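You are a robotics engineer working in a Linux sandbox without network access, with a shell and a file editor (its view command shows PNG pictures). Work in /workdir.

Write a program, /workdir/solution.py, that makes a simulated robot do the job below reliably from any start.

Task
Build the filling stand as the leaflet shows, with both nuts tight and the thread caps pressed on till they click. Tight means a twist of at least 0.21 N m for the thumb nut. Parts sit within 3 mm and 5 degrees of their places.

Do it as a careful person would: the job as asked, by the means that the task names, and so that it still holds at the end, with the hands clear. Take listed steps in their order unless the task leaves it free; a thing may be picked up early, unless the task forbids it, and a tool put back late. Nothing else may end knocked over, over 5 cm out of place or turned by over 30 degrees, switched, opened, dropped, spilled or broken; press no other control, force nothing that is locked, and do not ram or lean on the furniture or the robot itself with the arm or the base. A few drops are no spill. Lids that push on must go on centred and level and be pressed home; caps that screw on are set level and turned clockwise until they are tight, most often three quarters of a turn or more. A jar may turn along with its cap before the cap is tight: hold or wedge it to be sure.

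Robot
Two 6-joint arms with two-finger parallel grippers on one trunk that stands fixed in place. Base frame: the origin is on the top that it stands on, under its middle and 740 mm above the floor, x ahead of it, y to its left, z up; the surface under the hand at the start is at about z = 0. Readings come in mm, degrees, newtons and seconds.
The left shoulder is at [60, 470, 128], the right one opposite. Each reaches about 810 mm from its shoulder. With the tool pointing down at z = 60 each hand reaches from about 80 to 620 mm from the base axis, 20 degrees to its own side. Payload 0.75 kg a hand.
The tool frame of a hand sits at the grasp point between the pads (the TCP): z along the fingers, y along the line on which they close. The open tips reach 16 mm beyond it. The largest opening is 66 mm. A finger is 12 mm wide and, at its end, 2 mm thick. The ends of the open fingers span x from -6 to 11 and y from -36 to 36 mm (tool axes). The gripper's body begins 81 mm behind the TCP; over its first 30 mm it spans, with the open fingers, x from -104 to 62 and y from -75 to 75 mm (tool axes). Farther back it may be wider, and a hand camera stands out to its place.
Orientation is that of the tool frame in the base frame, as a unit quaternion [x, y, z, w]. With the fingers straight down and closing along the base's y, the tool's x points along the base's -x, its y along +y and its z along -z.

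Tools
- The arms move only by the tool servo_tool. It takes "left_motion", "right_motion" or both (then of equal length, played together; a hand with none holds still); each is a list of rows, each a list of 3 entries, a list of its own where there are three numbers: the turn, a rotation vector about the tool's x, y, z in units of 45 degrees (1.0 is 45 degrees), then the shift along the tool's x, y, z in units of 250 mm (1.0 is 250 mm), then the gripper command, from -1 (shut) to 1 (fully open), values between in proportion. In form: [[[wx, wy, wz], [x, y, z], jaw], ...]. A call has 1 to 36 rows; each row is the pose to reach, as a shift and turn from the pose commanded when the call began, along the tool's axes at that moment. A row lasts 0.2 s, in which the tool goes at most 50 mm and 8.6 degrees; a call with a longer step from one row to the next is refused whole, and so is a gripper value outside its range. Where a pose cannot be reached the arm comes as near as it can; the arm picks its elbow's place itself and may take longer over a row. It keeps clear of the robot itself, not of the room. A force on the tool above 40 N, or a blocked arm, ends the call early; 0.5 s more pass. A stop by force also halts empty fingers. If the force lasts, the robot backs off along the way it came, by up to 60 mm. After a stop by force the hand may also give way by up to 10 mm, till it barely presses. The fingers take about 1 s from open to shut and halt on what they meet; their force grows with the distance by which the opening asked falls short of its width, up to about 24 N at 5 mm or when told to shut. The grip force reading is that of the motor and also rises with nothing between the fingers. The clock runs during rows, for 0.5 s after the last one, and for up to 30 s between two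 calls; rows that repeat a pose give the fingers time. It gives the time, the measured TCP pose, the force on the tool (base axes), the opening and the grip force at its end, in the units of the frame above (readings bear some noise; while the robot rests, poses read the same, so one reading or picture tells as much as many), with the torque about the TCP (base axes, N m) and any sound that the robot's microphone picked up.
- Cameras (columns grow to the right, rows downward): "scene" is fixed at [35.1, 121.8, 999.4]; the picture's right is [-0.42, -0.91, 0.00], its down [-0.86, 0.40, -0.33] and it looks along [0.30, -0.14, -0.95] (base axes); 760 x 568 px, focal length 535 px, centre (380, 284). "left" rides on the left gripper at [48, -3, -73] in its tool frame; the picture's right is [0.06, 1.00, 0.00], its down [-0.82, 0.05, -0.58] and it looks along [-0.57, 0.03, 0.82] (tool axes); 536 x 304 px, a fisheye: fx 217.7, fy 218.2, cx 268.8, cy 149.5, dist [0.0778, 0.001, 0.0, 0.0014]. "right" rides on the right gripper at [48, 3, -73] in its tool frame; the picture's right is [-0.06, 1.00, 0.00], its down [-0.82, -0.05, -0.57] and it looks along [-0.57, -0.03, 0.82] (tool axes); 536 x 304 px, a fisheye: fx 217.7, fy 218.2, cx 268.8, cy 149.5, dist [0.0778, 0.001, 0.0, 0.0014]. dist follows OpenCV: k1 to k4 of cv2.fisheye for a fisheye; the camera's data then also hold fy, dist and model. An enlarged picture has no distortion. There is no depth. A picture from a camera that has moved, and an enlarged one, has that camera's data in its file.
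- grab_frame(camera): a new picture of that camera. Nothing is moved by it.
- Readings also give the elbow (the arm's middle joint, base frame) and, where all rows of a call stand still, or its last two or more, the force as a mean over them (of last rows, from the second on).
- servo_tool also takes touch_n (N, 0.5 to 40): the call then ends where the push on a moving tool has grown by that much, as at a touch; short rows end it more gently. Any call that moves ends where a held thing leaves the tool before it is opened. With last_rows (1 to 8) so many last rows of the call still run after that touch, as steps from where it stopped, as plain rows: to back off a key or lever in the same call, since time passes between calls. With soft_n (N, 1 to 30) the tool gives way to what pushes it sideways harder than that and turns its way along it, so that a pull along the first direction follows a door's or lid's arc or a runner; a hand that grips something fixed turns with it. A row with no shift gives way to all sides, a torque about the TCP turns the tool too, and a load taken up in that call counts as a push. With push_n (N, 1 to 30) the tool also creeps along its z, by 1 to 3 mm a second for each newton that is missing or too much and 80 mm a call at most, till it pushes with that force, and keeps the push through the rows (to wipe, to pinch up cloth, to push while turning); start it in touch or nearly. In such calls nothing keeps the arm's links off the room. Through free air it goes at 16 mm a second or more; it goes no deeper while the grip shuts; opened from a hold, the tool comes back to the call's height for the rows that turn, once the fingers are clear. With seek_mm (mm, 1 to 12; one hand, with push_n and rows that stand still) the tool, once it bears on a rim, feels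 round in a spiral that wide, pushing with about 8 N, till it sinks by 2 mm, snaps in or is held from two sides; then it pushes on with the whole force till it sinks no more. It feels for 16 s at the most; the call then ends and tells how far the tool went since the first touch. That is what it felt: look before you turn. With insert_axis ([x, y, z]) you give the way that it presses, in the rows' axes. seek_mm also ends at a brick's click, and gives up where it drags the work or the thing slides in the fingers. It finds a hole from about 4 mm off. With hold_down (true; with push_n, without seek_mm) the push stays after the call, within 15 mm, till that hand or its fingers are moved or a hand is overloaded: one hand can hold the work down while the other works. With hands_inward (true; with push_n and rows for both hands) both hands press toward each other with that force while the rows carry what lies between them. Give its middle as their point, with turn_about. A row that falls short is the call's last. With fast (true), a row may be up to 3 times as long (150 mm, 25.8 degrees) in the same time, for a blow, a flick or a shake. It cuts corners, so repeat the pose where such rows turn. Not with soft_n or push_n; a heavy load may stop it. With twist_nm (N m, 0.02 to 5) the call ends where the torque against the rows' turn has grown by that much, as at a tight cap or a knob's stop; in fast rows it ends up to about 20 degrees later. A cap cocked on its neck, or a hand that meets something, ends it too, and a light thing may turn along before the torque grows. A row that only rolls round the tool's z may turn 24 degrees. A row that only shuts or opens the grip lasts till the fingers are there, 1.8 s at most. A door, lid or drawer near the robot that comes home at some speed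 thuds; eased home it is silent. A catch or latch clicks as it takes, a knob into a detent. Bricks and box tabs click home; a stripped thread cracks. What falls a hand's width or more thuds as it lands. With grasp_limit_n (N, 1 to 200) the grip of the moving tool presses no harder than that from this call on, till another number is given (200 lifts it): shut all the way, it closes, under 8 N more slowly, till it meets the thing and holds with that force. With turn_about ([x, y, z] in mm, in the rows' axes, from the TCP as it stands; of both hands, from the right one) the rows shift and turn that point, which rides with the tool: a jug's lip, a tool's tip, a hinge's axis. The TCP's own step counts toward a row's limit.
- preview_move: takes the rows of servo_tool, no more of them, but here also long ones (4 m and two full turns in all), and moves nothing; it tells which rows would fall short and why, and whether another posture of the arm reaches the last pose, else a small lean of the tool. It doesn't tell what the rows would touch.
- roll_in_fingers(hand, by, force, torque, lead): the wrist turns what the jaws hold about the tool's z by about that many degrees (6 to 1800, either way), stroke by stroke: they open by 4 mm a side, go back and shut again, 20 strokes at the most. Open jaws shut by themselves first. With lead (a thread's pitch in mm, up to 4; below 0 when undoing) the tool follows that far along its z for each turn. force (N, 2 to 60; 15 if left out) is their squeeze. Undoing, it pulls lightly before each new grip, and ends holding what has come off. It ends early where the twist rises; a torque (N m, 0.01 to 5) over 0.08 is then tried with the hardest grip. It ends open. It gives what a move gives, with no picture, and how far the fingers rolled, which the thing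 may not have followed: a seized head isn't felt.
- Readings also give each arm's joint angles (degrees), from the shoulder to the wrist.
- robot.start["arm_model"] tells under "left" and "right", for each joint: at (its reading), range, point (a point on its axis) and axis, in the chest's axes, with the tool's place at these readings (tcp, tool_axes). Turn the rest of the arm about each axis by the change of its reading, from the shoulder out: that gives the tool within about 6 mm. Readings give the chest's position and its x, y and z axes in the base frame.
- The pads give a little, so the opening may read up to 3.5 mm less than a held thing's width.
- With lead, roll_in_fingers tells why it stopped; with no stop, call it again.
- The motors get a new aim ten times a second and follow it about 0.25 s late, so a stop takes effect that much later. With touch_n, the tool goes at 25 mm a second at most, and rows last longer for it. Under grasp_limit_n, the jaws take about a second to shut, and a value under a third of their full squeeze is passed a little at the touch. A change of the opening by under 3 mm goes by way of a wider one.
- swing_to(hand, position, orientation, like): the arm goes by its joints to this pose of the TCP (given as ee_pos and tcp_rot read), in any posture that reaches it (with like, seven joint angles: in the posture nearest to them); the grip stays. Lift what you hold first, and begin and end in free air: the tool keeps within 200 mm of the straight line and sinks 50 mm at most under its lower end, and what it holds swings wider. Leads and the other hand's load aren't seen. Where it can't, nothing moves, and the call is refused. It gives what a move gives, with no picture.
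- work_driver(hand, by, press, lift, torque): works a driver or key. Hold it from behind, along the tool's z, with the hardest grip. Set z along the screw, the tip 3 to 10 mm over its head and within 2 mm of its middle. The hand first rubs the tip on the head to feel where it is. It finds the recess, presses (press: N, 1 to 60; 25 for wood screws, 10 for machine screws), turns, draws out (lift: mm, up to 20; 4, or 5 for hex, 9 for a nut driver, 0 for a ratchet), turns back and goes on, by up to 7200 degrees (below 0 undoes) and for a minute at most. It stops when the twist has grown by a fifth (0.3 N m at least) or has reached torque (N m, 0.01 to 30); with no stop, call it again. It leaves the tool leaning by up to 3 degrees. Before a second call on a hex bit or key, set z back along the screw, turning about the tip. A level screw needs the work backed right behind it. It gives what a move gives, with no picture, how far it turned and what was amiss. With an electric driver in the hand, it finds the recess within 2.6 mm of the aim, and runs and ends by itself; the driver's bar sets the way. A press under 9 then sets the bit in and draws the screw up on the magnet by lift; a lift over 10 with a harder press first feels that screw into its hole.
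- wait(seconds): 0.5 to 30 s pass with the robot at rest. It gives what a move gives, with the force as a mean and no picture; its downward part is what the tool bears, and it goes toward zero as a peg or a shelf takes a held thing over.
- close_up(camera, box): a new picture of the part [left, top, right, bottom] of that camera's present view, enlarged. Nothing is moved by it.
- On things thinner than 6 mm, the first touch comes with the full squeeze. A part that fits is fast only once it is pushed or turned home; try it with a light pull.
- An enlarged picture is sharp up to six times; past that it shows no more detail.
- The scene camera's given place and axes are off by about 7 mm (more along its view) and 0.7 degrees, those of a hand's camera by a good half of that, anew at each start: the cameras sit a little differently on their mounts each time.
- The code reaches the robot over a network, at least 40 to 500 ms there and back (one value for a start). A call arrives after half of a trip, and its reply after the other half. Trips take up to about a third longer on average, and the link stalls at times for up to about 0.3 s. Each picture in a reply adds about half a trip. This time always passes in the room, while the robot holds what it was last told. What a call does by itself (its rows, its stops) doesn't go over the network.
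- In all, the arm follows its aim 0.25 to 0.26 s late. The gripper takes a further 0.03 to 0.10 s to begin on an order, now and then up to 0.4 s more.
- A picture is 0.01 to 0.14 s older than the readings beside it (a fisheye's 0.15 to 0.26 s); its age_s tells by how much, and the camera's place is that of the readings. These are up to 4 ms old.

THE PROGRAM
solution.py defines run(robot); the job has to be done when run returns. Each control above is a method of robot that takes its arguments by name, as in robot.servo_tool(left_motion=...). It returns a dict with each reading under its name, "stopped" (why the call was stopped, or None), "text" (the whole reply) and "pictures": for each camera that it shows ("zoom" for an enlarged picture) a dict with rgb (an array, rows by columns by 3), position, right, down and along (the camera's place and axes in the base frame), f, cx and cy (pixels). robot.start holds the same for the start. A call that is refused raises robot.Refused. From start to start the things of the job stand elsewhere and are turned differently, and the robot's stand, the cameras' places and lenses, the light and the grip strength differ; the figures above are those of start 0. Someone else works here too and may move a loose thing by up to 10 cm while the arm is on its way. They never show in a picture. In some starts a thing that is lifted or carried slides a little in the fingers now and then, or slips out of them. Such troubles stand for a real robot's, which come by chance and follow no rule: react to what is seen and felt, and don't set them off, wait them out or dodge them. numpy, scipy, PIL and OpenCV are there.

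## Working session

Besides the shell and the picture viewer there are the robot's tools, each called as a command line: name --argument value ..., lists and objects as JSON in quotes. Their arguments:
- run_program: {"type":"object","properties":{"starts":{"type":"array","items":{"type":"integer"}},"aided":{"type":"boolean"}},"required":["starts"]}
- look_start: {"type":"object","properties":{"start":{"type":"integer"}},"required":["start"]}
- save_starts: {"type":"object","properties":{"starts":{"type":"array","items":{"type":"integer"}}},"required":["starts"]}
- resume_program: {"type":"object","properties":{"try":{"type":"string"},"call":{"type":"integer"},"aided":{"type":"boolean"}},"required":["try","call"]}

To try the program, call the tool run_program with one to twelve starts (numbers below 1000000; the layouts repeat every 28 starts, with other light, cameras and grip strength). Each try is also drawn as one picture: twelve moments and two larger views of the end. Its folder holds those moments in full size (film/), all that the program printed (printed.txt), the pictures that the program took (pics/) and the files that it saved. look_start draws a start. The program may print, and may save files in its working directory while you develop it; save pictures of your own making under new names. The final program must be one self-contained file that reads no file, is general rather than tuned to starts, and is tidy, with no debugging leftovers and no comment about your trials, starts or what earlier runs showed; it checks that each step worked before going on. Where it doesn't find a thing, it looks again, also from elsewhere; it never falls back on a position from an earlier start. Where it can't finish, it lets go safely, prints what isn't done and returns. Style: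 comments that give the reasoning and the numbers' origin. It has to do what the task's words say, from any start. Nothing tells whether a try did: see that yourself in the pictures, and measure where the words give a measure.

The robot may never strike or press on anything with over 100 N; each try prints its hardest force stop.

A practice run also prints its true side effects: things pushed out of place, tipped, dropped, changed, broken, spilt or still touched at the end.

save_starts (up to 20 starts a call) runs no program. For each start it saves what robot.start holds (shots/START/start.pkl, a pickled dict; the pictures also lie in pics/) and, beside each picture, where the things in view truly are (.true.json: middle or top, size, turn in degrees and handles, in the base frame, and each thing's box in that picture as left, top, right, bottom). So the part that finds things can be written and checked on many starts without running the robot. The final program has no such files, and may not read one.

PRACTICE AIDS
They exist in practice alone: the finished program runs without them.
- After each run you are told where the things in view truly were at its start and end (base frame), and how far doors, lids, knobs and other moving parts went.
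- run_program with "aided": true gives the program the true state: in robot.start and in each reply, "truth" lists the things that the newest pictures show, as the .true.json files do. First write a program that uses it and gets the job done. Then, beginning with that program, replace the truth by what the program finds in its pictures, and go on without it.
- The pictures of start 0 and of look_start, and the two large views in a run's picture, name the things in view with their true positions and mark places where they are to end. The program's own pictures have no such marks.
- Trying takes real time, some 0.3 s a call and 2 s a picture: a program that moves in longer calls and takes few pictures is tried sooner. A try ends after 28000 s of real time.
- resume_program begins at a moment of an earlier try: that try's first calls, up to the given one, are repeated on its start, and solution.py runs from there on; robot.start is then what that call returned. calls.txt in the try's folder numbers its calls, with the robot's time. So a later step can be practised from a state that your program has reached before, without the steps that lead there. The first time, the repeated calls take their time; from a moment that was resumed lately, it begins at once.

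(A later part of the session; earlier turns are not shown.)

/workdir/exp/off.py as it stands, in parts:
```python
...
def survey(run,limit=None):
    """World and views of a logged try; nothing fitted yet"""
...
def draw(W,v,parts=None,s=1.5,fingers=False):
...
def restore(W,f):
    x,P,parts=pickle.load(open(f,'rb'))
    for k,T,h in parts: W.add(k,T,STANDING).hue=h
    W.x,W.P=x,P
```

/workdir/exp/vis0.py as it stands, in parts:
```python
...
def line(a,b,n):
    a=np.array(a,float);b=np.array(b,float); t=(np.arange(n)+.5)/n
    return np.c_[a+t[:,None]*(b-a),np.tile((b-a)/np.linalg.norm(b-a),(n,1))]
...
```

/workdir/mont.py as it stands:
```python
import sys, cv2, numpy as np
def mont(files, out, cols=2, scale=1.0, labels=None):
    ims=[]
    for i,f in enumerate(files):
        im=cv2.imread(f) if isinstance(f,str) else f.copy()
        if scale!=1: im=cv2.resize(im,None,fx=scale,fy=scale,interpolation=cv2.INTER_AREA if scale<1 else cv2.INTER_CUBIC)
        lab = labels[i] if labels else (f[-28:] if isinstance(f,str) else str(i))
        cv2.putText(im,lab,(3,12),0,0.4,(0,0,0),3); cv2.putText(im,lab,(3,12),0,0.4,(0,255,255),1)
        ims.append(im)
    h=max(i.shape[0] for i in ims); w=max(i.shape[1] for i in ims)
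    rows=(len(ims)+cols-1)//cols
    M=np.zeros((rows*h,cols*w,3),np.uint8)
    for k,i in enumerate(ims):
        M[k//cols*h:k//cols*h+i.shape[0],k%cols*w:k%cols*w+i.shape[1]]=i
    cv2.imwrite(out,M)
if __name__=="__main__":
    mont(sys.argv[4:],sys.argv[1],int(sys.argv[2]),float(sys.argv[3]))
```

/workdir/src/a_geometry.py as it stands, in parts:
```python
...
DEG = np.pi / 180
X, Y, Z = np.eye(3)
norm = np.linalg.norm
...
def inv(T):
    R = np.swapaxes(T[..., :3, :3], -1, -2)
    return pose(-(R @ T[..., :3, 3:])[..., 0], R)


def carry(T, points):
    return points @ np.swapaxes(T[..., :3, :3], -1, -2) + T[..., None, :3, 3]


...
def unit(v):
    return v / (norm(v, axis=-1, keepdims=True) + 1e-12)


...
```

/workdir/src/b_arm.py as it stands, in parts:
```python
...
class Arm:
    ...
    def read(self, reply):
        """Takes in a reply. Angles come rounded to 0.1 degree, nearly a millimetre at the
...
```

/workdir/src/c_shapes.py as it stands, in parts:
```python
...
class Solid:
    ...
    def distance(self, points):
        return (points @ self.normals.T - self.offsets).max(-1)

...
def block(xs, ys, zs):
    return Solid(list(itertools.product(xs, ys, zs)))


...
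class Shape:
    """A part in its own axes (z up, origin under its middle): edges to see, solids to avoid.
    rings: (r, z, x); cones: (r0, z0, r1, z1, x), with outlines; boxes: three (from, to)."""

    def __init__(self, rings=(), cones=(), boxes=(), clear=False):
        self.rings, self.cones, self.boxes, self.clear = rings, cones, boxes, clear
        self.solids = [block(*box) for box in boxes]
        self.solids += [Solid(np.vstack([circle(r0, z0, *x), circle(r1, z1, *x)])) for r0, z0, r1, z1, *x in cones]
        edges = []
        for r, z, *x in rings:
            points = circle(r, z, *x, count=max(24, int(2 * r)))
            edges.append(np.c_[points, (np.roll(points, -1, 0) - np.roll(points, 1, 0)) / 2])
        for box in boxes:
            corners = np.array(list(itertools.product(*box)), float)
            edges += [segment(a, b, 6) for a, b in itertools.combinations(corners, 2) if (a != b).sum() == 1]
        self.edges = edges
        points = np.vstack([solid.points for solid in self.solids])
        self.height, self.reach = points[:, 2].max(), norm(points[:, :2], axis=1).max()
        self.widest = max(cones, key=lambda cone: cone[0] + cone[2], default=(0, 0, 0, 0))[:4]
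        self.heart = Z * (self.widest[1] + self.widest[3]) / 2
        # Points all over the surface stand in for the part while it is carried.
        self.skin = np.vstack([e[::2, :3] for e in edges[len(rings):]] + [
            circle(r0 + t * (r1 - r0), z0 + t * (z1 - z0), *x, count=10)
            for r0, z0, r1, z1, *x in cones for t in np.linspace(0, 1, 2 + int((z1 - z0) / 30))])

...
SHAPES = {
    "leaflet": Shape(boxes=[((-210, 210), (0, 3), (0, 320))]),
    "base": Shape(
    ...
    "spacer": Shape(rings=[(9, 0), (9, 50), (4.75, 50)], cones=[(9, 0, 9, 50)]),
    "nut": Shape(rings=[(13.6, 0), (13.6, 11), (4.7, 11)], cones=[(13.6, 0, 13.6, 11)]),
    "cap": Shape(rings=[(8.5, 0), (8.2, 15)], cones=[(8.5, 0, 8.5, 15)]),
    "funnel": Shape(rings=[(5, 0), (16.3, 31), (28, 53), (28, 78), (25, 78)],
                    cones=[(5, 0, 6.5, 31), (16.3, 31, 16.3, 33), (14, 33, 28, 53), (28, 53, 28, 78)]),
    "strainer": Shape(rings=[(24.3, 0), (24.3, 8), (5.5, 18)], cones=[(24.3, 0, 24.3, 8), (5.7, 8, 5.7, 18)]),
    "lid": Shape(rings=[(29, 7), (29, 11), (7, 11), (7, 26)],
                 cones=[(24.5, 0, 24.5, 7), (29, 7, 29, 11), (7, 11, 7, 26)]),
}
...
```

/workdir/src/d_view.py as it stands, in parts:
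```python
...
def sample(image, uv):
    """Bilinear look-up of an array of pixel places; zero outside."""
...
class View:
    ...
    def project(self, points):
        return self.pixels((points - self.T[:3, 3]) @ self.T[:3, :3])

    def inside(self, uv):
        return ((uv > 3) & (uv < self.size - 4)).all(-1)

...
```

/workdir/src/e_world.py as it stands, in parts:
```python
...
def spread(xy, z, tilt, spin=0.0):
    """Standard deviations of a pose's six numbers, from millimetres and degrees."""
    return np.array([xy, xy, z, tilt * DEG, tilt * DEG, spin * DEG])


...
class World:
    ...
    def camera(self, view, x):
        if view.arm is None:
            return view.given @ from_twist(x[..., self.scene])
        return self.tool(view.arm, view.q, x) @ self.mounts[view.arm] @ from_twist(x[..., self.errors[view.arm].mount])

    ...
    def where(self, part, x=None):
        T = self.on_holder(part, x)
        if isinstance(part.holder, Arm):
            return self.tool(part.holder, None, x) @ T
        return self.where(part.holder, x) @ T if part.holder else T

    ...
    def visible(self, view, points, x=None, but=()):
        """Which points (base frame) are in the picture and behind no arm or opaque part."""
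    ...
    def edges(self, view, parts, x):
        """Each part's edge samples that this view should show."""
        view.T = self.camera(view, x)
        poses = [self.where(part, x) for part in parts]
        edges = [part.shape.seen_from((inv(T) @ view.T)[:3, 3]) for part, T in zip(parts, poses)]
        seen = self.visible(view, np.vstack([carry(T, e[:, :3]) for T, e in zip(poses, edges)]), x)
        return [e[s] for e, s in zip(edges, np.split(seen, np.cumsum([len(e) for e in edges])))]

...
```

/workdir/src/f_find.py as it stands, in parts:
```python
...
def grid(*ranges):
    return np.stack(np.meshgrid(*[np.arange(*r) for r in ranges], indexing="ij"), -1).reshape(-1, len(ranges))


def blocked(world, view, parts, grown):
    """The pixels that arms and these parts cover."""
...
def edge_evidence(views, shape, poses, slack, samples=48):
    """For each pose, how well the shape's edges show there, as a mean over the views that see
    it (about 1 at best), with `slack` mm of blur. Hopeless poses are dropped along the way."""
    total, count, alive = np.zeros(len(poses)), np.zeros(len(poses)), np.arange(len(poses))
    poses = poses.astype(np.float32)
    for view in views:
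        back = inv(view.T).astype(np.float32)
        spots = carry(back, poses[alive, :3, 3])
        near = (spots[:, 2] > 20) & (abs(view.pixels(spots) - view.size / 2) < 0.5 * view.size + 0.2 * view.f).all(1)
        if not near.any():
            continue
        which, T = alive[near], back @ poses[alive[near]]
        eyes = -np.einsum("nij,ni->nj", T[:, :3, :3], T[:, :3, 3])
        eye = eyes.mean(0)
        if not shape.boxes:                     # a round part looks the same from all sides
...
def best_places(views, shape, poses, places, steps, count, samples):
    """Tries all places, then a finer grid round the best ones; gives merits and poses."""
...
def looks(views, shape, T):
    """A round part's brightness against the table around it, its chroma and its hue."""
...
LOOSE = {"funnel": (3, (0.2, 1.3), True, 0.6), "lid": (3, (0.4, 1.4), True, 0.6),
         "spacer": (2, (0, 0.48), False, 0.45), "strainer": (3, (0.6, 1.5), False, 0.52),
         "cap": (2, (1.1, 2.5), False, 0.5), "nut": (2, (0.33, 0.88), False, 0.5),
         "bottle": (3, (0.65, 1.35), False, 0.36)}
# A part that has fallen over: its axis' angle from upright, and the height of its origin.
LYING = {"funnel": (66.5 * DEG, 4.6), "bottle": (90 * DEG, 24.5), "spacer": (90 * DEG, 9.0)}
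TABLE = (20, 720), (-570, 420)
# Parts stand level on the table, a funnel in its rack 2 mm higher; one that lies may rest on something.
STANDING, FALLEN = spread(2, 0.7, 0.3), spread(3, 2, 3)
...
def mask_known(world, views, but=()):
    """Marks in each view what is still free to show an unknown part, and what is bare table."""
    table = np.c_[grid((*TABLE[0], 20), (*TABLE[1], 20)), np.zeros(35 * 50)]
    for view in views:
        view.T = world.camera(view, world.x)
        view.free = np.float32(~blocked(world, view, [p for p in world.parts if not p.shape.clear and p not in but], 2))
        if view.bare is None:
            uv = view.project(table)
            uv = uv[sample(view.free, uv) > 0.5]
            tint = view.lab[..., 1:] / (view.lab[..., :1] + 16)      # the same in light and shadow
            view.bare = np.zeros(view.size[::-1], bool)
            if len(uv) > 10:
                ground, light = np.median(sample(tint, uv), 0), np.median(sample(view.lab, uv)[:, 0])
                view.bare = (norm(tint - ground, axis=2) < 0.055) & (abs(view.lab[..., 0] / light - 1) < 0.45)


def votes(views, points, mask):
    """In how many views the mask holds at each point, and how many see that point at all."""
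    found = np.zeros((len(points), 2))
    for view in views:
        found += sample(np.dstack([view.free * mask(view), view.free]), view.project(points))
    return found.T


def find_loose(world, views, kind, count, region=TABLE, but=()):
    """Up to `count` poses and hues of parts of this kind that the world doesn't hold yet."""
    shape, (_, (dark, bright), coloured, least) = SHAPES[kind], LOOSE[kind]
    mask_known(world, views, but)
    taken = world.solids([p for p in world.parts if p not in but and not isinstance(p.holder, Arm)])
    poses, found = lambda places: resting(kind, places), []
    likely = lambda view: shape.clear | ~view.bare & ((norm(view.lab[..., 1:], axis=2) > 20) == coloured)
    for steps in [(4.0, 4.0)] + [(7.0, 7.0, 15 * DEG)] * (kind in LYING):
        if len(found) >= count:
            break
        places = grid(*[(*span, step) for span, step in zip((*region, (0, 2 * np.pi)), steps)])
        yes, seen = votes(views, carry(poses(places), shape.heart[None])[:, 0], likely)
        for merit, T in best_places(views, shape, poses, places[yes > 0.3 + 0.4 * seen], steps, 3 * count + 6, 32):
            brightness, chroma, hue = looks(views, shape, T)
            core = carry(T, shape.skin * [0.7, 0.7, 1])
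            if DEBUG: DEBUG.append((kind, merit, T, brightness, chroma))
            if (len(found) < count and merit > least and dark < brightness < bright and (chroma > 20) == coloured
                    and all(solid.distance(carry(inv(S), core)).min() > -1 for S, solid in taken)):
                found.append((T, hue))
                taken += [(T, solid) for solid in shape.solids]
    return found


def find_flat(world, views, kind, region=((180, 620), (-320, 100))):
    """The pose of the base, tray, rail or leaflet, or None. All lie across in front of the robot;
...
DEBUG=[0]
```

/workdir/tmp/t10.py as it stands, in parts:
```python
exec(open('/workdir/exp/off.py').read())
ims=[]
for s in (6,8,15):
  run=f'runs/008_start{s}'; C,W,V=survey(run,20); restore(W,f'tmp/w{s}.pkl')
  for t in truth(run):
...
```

View /workdir/tmp/m.png

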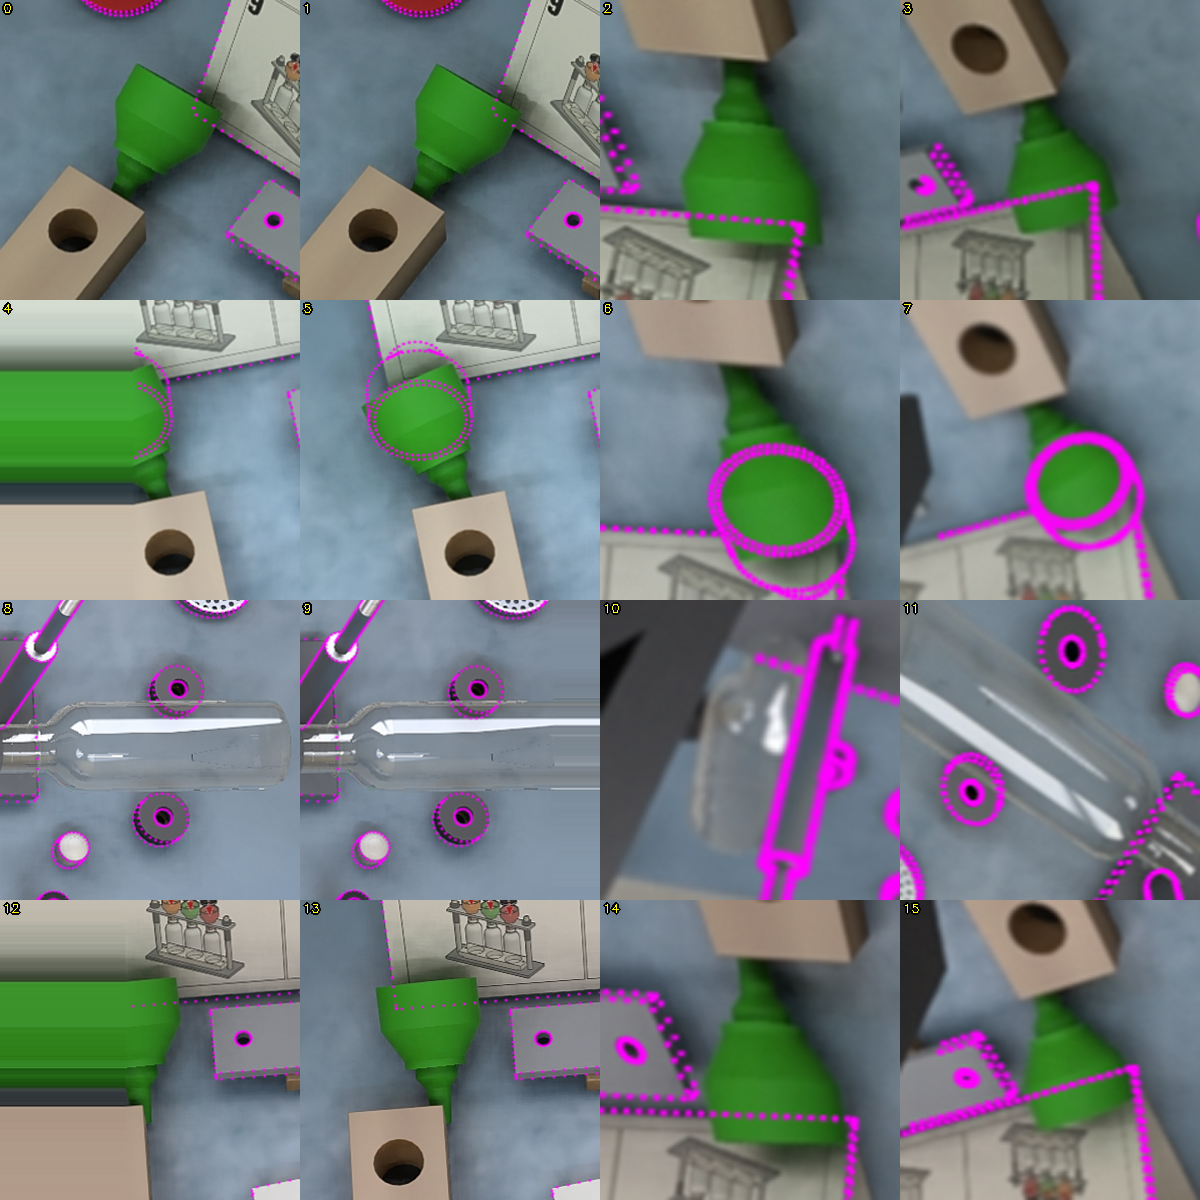

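```bash
cd /workdir; export OMP_NUM_THREADS=1 OPENBLAS_NUM_THREADS=1; cat > tmp/t11.py <<'E'
exec(open('/workdir/exp/off.py').read())
# rectified side views: sample the picture on the plane through the part's axis that faces the camera
def side(v,T,hw,z0,z1,s=6):
    e=(inv(T)@v.T)[:3,3]; a=unit(np.array([-e[1],e[0],0])); u,z=np.meshgrid(np.arange(-hw,hw,1/s),np.arange(z1,z0,-1/s))
    uv=v.project(carry(T,u[...,None]*a+z[...,None]*Z)); im=cv2.remap(cv2.imread(v.file),uv.astype(np.float32),None,cv2.INTER_CUBIC)
    for zz in range(int(z0)//5*5+5,int(z1),5):
        y=int((z1-zz)*s); cv2.line(im,(0,y),(8,y),(0,255,255),1); cv2.putText(im,str(zz),(9,y+4),0,.35,(0,255,255))
    for r in range(-int(hw)//5*5+5,int(hw),5):
        x=int((r+hw)*s); cv2.line(im,(x,im.shape[0]),(x,im.shape[0]-(14 if r%10==0 else 7)),(0,255,255),1)
    return im
kinds=sys.argv[1].split(','); best={k:[] for k in kinds}
for s in (0,1,2,7,12,18):
  run=f'runs/008_start{s}'; C,W,V=survey(run,20); restore(W,f'tmp/w{s}.pkl')
  P=[p for p in W.parts if p.kind in kinds]
  for v in V[1:]: W.fit(v,P)
  for p in P:
    T=W.where(p)
    for v in V[1:]:
      v.T=W.camera(v,W.x); e=(inv(T)@v.T)[:3,3]-p.shape.heart; el=np.arctan2(e[2],norm(e[:2])); res=v.f/norm(e)
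      if W.visible(v,carry(T,p.shape.skin),but=[p]).all() and T[2,3]<1:
        w=p.shape.reach+9; best[p.kind].append((res*np.cos(el)**2,el/DEG,res,side(v,T,w,-8,p.shape.height+14,{'funnel':5,'bottle':3}.get(p.kind,6 if w>30 else 9))))
ims=[];L=[]
for k in kinds:
  for m,el,res,im in sorted(best[k],key=lambda b:-b[0])[:int(sys.argv[2])]: ims.append(im); L.append('%s el %.0f %.1f px/mm'%(k,el,res))
mont(ims,'tmp/m.png',int(sys.argv[3]),labels=L)
E
rm -f tmp/m.png; python3 tmp/t11.py funnel,bottle 3 3; cp tmp/m.png tmp/m1.png;  python3 tmp/t11.py lid,strainer,nut,cap 3 3
```

```text
(no output)
```

View /workdir/tmp/m1.png

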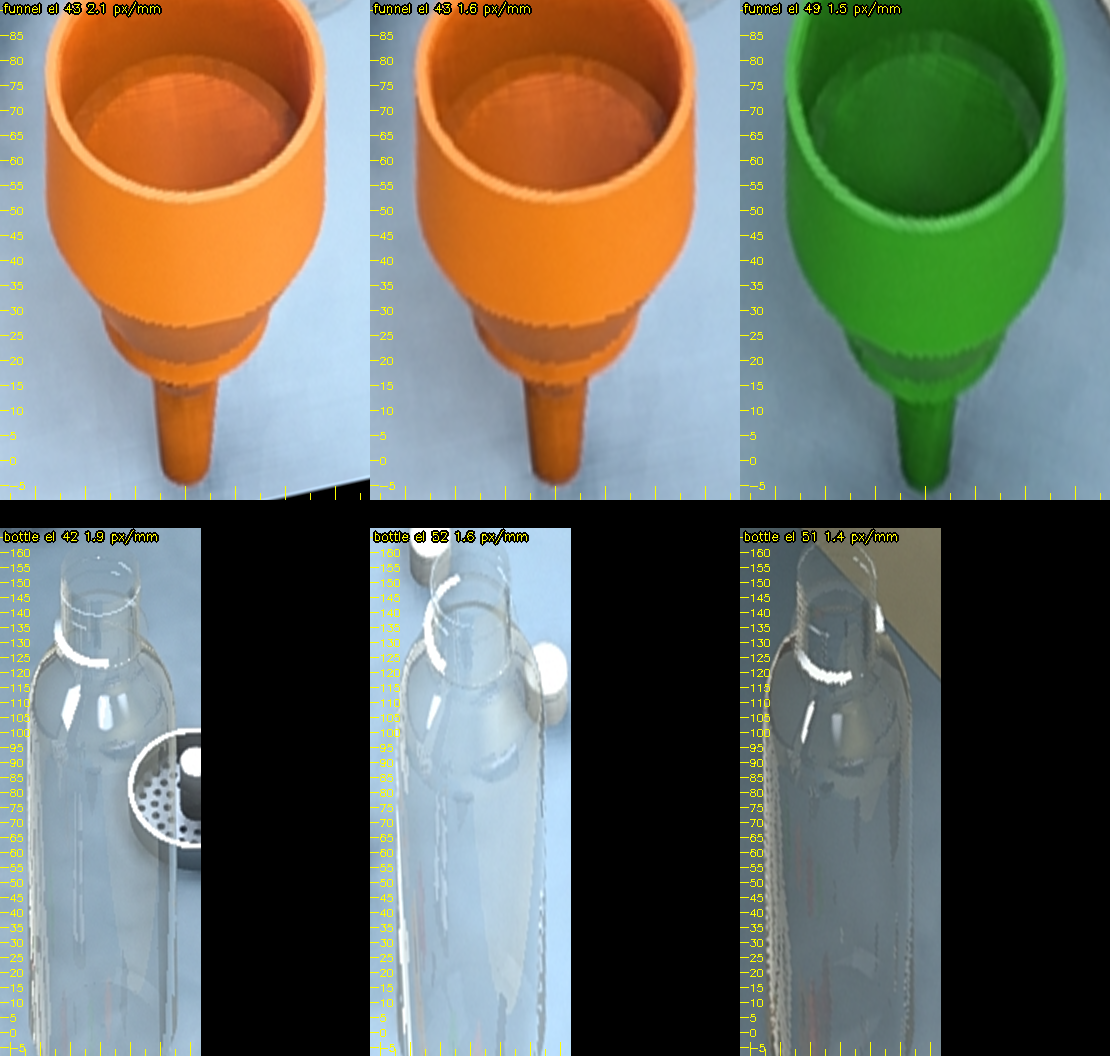

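View /workdir/tmp/m.png

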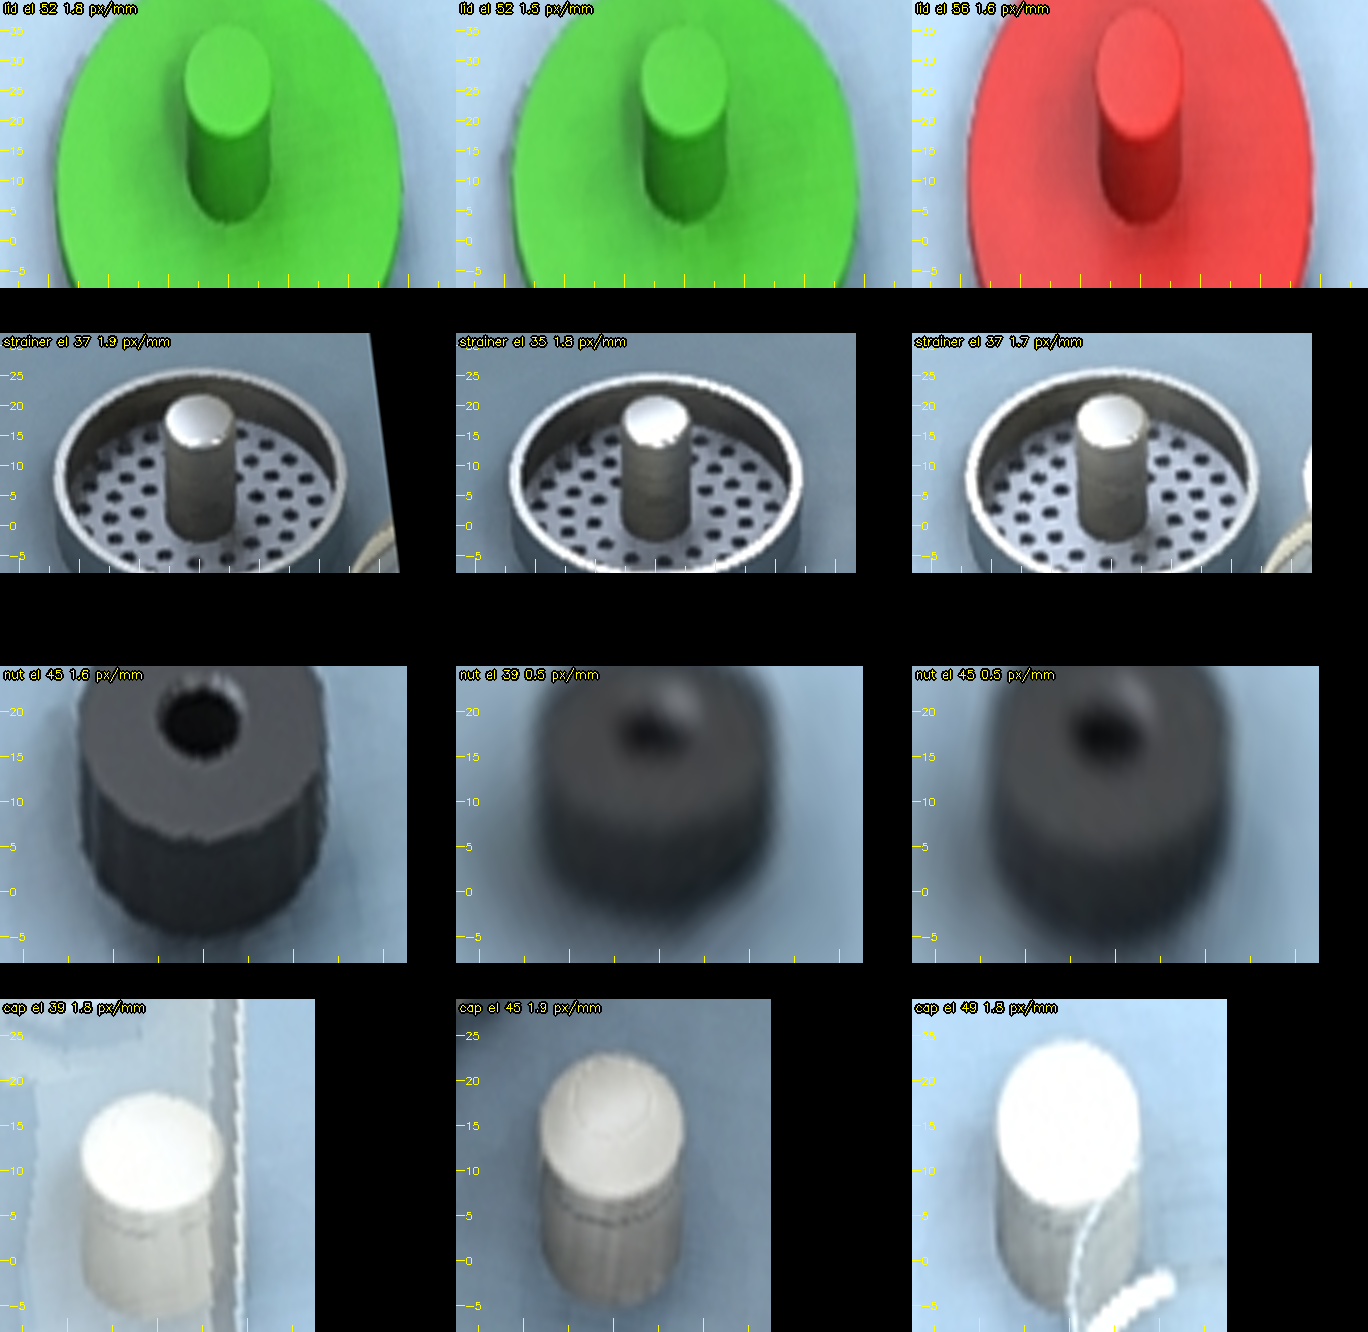

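```bash
cd /workdir; export OMP_NUM_THREADS=1 OPENBLAS_NUM_THREADS=1; cat > tmp/t12.py <<'E'
exec(open('/workdir/exp/off.py').read())
# top ring of each round part by a free search over x,y,z,r
res={}; ims=[]
for s in (0,1,2,7,12,18):
  run=f'runs/008_start{s}'; C,W,V=survey(run,20); restore(W,f'tmp/w{s}.pkl'); mask_known(W,V,W.parts[4:])
  for p in W.parts:
    for name,r0,z0 in {'nut':[('nut top',13.6,17),('nut bore',4.5,17)],'cap':[('cap top',8,14)],'lid':[('lid knob',7,26),('lid disc',29,10)],'strainer':[('str knob',5.5,18),('str rim',24.3,8),('str in',22.5,8)],'spacer':[('spacer',9,50)],'bottle':[('neck',13,154)]}.get(p.kind,[]):
      c=W.where(p)[:3,3]; x=np.array([*c[:2],z0,r0]); a=np.linspace(0,2*np.pi,40,endpoint=False); U=np.c_[np.cos(a),np.sin(a),0*a]
      vs=[v for v in V[1:] if W.visible(v,x[:3]+r0*U,but=[p]).all()]
      if len(vs)<4: continue
      rng=np.random.default_rng(0)
      for sd in (3,1.5,.7,.3,.15):
        G=x+sd*rng.normal(size=(1500,4))*[1,1,1.3,.15 if sd>1 else .4]; Pn=G[:,None,:3]+G[:,None,3:]*U; m=0
        for v in vs:
          uv=v.project(Pn); t=v.project(Pn+np.cross(Z,U)*.1)-uv; n=unit(t[...,::-1]*[1,-1]); b=max(.7,sd*v.f/norm(c-v.T[:3,3])/2)
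          m=m+np.sqrt(norm(sample(v.lab,uv+b*n)-sample(v.lab,uv-b*n),axis=-1)).mean(1)
        x=G[np.argsort(-m)[:5]].mean(0)
      res.setdefault(name,[]).append(x[2:])
    if p.kind=='nut':
      for v in V[1:]:
        c=W.where(p)[:3,3]+8*Z; e=v.T[:3,3]-c; el=np.arctan2(e[2],norm(e[:2]))/DEG
        if W.visible(v,c+14*np.eye(3),but=[p]).all():
          r=int(28*v.f/norm(e))+1; ims.append((el-8*v.f/norm(e),cv2.resize(cv2.getRectSubPix(cv2.imread(v.file),(2*r,2*r),tuple(v.project(c[None])[0])),(240,240),interpolation=cv2.INTER_CUBIC)))
for k,v in res.items(): print(k,len(v),np.median(v,0),np.percentile(v,[25,75],axis=0).T.ravel())
ims.sort(key=lambda a:a[0]); mont([cv2.convertScaleAbs(i,alpha=1.6) for e,i in ims[:10]],'tmp/m.png',5)
E
rm -f tmp/m.png; python3 tmp/t12.py
```

```text
lid knob 16 [24.38  7.28] [23.57 25.14  7.24  7.29]
lid disc 15 [ 7.71 29.  ] [ 6.87  8.26 28.94 29.06]
spacer 12 [49.32  8.99] [48.39 49.78  8.93  9.01]
str knob 18 [17.12  5.56] [16.41 17.94  5.37  5.61]
str rim 18 [ 7.81 23.54] [ 6.12  8.28 23.47 23.6 ]
str in 18 [ 7.86 23.53] [ 6.19  8.67 23.46 23.6 ]
cap top 12 [11.48  7.88] [11.09 11.9   7.82  7.92]
nut top 11 [15.56 13.83] [14.94 15.78 13.8  13.93]
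nut bore 11 [15.35  4.53] [14.81 15.9   4.28  4.63]
neck 15 [140.72  13.22] [137.94 142.27  13.    13.52]
```

View /workdir/tmp/m.png

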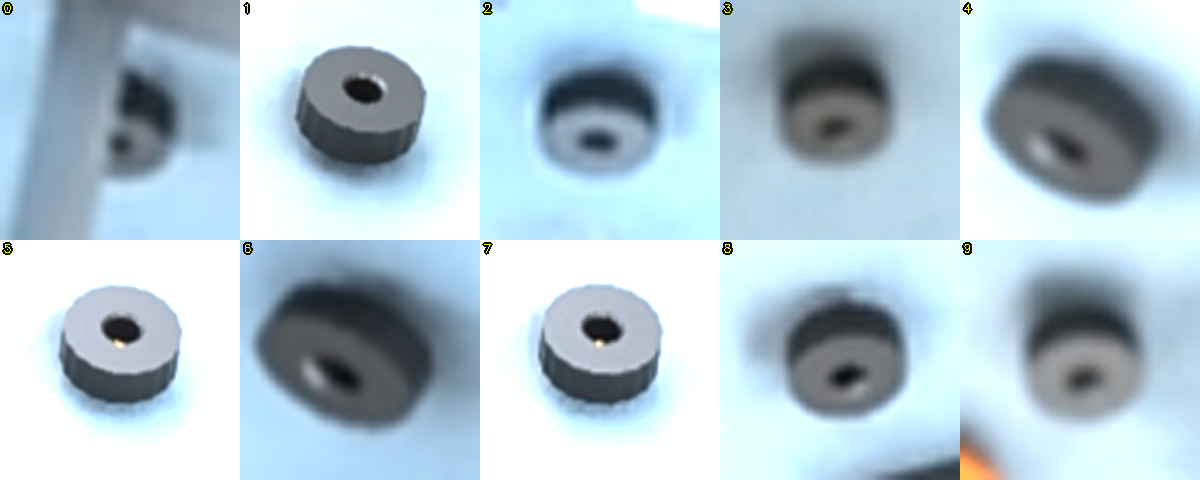

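```bash
cd /workdir; python3 - <<'E'
def sub(f,a,b):
    s=open(f).read(); assert a in s,(f,a); open(f,'w').write(s.replace(a,b,1))
f='src/c_shapes.py'
sub(f,'''Shape(rings=[(13.6, 0), (13.6, 11), (4.7, 11)], cones=[(13.6, 0, 13.6, 11)])''','''Shape(rings=[(13.9, 6), (13.9, 16), (4.5, 16)], cones=[(8, 0, 8, 6), (13.9, 6, 13.9, 16)])''')
sub(f,'''Shape(rings=[(8.5, 0), (8.2, 15)], cones=[(8.5, 0, 8.5, 15)])''','''Shape(rings=[(8, 0), (8, 12)], cones=[(8, 0, 8, 12)])''')
sub(f,'''cones=[(5, 0, 6.5, 31), (16.3, 31, 16.3, 33), (14, 33, 28, 53), (28, 53, 28, 78)]),''','''cones=[(5, 0, 6.5, 19), (10.8, 22, 10.8, 31), (16.3, 31, 16.3, 33), (14, 33, 28, 53), (28, 53, 28, 78)]),''')
sub(f,'''Shape(rings=[(24.3, 0), (24.3, 8), (5.5, 18)], cones=[(24.3, 0, 24.3, 8), (5.7, 8, 5.7, 18)])''','''Shape(rings=[(24.3, 0), (24.3, 8.5), (5.6, 18)], cones=[(24.3, 0, 24.3, 8.5), (5.7, 8.5, 5.7, 18)])''')
sub(f,'''Shape(rings=[(29, 7), (29, 11), (7, 11), (7, 26)],
                 cones=[(24.5, 0, 24.5, 7), (29, 7, 29, 11), (7, 11, 7, 26)]),''','''Shape(rings=[(29, 6), (29, 9), (7.2, 9), (7.2, 25.5)],
                 cones=[(24, 0, 24, 6), (29, 6, 29, 9), (7.2, 9, 7.2, 25.5)]),''')
sub(f,'''    "leaflet": Shape(boxes=[((-210, 210), (0, 3), (0, 320))]),''','''    "leaflet": Shape(boxes=[((-210, 210), (0, 3), (0, 320))], behind=[((-205, 205), (3, 170), (0, 300))]),''')
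sub(f,'''boxes: three (from, to)."""

    def __init__(self, rings=(), cones=(), boxes=(), clear=False):''','''boxes: three (from, to);
    behind: boxes that show no edges."""

    def __init__(self, rings=(), cones=(), boxes=(), behind=(), clear=False):''')
sub(f,"[block(*box) for box in boxes]","[block(*box) for box in (*boxes, *behind)]")
f='src/f_find.py'
sub(f,'''        view.free = np.float32(~blocked(world, view, [p for p in world.parts if not p.shape.clear and p not in but], 2))
''','''        view.free = np.float32(~blocked(world, view, covering, 2))
''')
sub(f,'''    for view in views:
        view.T = world.camera''','''    # The leaflet is left out, as it is the ground behind the parts that lie against it.
    covering = [p for p in world.parts if not p.shape.clear and p not in but and p.kind != "leaflet"]
    for view in views:
        view.T = world.camera''')
sub(f,'''    likely = lambda view: shape.clear | ~view.bare & ((norm(view.lab[..., 1:], axis=2) > 20) == coloured)
''','''    likely = lambda view: view.bare if shape.clear else ~view.bare & ((norm(view.lab[..., 1:], axis=2) > 20) == coloured)
    apart = lambda points, gap: np.all([solid.distance(carry(inv(S), points)) > gap for S, solid in taken], 0)
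''')
sub(f,'''        yes, seen = votes(views, carry(poses(places), shape.heart[None])[:, 0], likely)
        for merit, T in best_places(views, shape, poses, places[yes > 0.3 + 0.4 * seen], steps, 3 * count + 6, 32):
            brightness, chroma, hue = looks(views, shape, T)
            core = carry(T, shape.skin * [0.7, 0.7, 1])
''','''        hearts = carry(poses(places), shape.heart[None])[:, 0]
        yes, seen = votes(views, hearts, likely)
        places, hearts = places[yes > 0.3 + 0.35 * seen], hearts[yes > 0.3 + 0.35 * seen]
        for merit, T in best_places(views, shape, poses, places[apart(hearts, 2)], steps, 3 * count + 6, 32):
            brightness, chroma, hue = looks(views, shape, T)
''')
sub(f,'''                    and all(solid.distance(carry(inv(S), core)).min() > -1 for S, solid in taken)):''','''                    and apart(carry(T, (shape.skin + shape.heart) / 2), 0).all()):''')
sub(f,'(2, (0.33, 0.88), False','(2, (0.33, 1.05), False')
sub(f,'TABLE = (20, 720), (-570, 420)','TABLE = (20, 700), (-570, 420)')
sub(f,"    table = np.c_[grid((*TABLE[0], 20), (*TABLE[1], 20)), np.zeros(35 * 50)]\n","    table = grid((*TABLE[0], 20), (*TABLE[1], 20), (0, 1, 1))\n")
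sub(f,'"funnel": (66.5 * DEG, 4.6)','"funnel": (65 * DEG, 4.6)')
E
cat > tmp/t9.py <<'E'
exec(open('/workdir/exp/off.py').read())
for s in sys.argv[1:]:
  run='runs/008_start'+s; C,W,V=survey(run,20); restore(W,f'tmp/cal{s}.pkl'); t0=time.process_time(); del DEBUG[1:]
  L=W.add('leaflet',find_flat(W,V[:1]+V[7:10],'leaflet',np.add.outer(W.parts[2].T[:2,3]+[70,0],[0,0])+[[-60,60],[-120,120]]),spread(3,1,2,1)); o=s+' '
  for kind in LOOSE:
    n=len(DEBUG); F=find_loose(W,V[1:],kind,LOOSE[kind][0]); D=DEBUG[n:]
    for T,hue in F: W.add(kind,T,STANDING if T[2,2]>.9 else FALLEN).hue=hue
    took=[d for d in D if any(d[2] is T for T,h in F)]; _,(lo,hi),col,_=LOOSE[kind]
    rest=[d[1] for d in D if not any(d[2] is T for T,h in F) and lo<d[3]<hi and (d[4]>20)==col and all(norm(d[2][:2,3]-T[:2,3])>30 for T,h in F)]
    o+='%s%s %s|%02.0f b%02.0f-%02.0f  '%(kind[:3],'!'*(len(F)<LOOSE[kind][0]),','.join('~'*int(d[2][2,2]<.9)+'%02.0f'%(100*d[1]) for d in took),100*max(rest,default=0),100*min(d[3] for d in took),100*max(d[3] for d in took))
  t1=time.process_time(); sh=np.array([W.fit(v,W.parts[3:]) for v in V]); m=np.nanmedian(sh,0)
  print(o,'t%.0f %.0f'%(t1-t0,time.process_time()-t1),[(p.kind,round(x,2)) for p,x in zip(W.parts[4:],m[1:].tolist()) if x<.5])
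  pickle.dump((W.x,W.P,[(p.kind,p.T,getattr(p,'hue',0)) for p in W.parts]),open(f'tmp/w{s}.pkl','wb'))
E
export OMP_NUM_THREADS=1 OPENBLAS_NUM_THREADS=1
(python3 tmp/t9.py 0 1 2 3 4 6 > tmp/o1.txt 2>&1 &  python3 tmp/t9.py 7 8 11 12 15 18 > tmp/o2.txt 2>&1; wait); cat tmp/o1.txt tmp/o2.txt
```

```text
0 fun 116,115,103|50 b34-55  lid 114,108,103|00 b60-83  spa 92,92|00 b25-31  str 94,93,82|59 b86-123  cap 94,94|00 b138-139  nut 82,70|36 b56-88  bot 63,59,57|32 b86-93   t11 5 []
1 fun 120,116,111|24 b30-52  lid 113,107,101|00 b66-92  spa 101,101|00 b27-32  str 100,88,83|50 b81-118  cap 100,84|00 b132-135  nut 90,85|39 b73-80  bot 65,65,64|26 b95-97   t11 7 [('bottle', 0.41)]
2 fun 115,114,107|57 b31-51  lid 121,108,92|00 b59-91  spa 104,100|00 b34-34  str 97,95,89|53 b104-115  cap 90,89|00 b135-136  nut 86,85|30 b62-82  bot 66,63,61|26 b93-93   t10 5 []
3 fun 112,108,105|27 b28-45  lid 115,108,102|58 b64-95  spa 104,89|00 b26-34  str 87,77,75|62 b88-126  cap 105,103|00 b137-138  nut 93,89|37 b60-64  bot 68,67,60|29 b92-96   t10 7 [('bottle', 0.49)]
4 fun 112,111,109|35 b30-49  lid 110,105,100|43 b67-88  spa 95,86|00 b23-32  str 96,95,83|60 b106-122  cap 98,91|00 b138-144  nut 90,86|43 b62-83  bot 67,66,60|28 b91-95   t12 5 []
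6 fun! 110,105|45 b32-48  lid 109,98,97|27 b66-91  spa 86,76|00 b21-27  str 95,84,66|47 b88-116  cap 88,75|00 b131-136  nut 90,81|33 b55-56  bot 53,51,44|29 b93-118   t14 5 [('bottle', 0.42), ('bottle', 0.45)]
7 fun 117,111,97|36 b30-41  lid 113,105,101|00 b61-86  spa 95,94|00 b28-36  str 104,90,86|60 b95-122  cap 104,85|00 b142-143  nut 86,83|30 b59-61  bot 62,60,59|39 b88-90   t11 6 []
8 fun! 114,109|59 b29-48  lid 105,103,98|46 b65-90  spa 106,91|00 b27-33  str 99,94,93|53 b86-115  cap 101,94|00 b138-138  nut 91,89|32 b60-62  bot 69,63,63|38 b92-96   t13 6 []
11 fun 111,110,102|00 b28-53  lid 116,112,105|46 b63-90  spa 94,90|00 b23-26  str 101,99,66|61 b104-120  cap 104,98|36 b132-137  nut 94,82|33 b59-60  bot 65,63,48|32 b91-99   t11 5 [('bottle', 0.47)]
12 fun 110,110,98|53 b26-43  lid 116,110,103|00 b60-91  spa 94,88|00 b20-28  str 97,90,87|56 b93-135  cap 89,72|00 b138-141  nut 82,66|38 b59-60  bot 59,57,52|32 b91-96   t11 7 [('bottle', 0.49), ('bottle', 0.5)]
15 fun! 120,103|55 b29-49  lid 114,113,105|35 b64-88  spa 100,91|00 b29-35  str 98,96,87|52 b114-116  cap 102,101|00 b135-147  nut 86,82|32 b60-63  bot 63,60,~47|34 b92-97   t22 5 [('bottle', 0.47), ('bottle', 0.47)]
18 fun 120,101,94|41 b37-53  lid 113,109,97|55 b66-92  spa 92,87|33 b26-33  str 103,99,90|43 b74-99  cap 94,92|23 b129-130  nut 89,83|33 b53-58  bot 65,61,60|23 b93-99   t11 6 []
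```

```bash
cd /workdir; export OMP_NUM_THREADS=1 OPENBLAS_NUM_THREADS=1; cat > tmp/t10.py <<'E'
exec(open('/workdir/exp/off.py').read())
ims=[]
for s in (6,8,15):
  run=f'runs/008_start{s}'; C,W,V=survey(run,20); restore(W,f'tmp/w{s}.pkl'); del DEBUG[1:]
  find_loose(W,V[1:],'funnel',1); D=[d for d in DEBUG[1:] if d[2][2,2]<.9]
  print([(round(d[1],2),carry(d[2],Z[None]*39)[0,:2].round().tolist(),round(np.arctan2(d[2][1,2],d[2][0,2])/DEG)) for d in D[:4]])
  p=W.add('funnel',D[0][2],FALLEN); sh=[W.fit(v,[p])[0] for v in V[1:]]; print(np.array(sh),carry(W.where(p),Z[None]*39),np.arccos(W.where(p)[2,2])/DEG)
  c=carry(W.where(p),Z[None]*39)[0]; n=0
  for i in (6,5,16,15,17,7,8,9,10,11):
        v=V[i]; v.T=W.camera(v,W.x); uv=v.project(c[None])[0]
        if v.inside(uv[None])[0] and n<4:
          im=draw(W,v,[p],s=3); r=int(3*65*v.f/norm(c-v.T[:3,3])); im=cv2.getRectSubPix(im,(2*r,2*r),tuple(3*uv)); ims.append(cv2.resize(im,(300,300),interpolation=cv2.INTER_AREA)); n+=1
mont(ims,'tmp/m.png',4)
E
rm -f tmp/m.png; python3 tmp/t10.py
```

```text
[(np.float64(0.45), [545.0, 62.0], -150), (np.float64(0.42), [540.0, 37.0], 145), (np.float64(0.41), [503.0, 48.0], 0), (np.float64(0.35), [531.0, 34.0], 130)]
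[ nan  nan  nan  nan 0.16 0.18 0.42 0.28 0.37  nan  nan 0.25  nan  nan 0.15 0.18 0.2  0.3   nan] [[547.08  61.11  22.95]] 64.6064428564936
[(np.float64(0.58), [545.0, 130.0], -140), (np.float64(0.58), [554.0, 121.0], -170), (np.float64(0.48), [543.0, 102.0], 150), (np.float64(0.42), [531.0, 135.0], -115)]
[ nan  nan  nan  nan 0.26 0.17 0.5  0.48 0.38  nan  nan  nan  nan  nan 0.19 0.21 0.17 0.41 0.34] [[544.31 130.51  18.66]] 64.55501069537472
[(np.float64(0.53), [543.0, 97.0], -150), (np.float64(0.49), [543.0, 72.0], 150), (np.float64(0.43), [531.0, 104.0], -125), (np.float64(0.39), [503.0, 83.0], 5)]
[ nan  nan  nan  nan 0.36 0.22 0.48 0.28 0.39  nan  nan  nan  nan  nan 0.21 0.18 0.22 0.31  nan] [[542.32  98.    21.09]] 61.019511021250324
```

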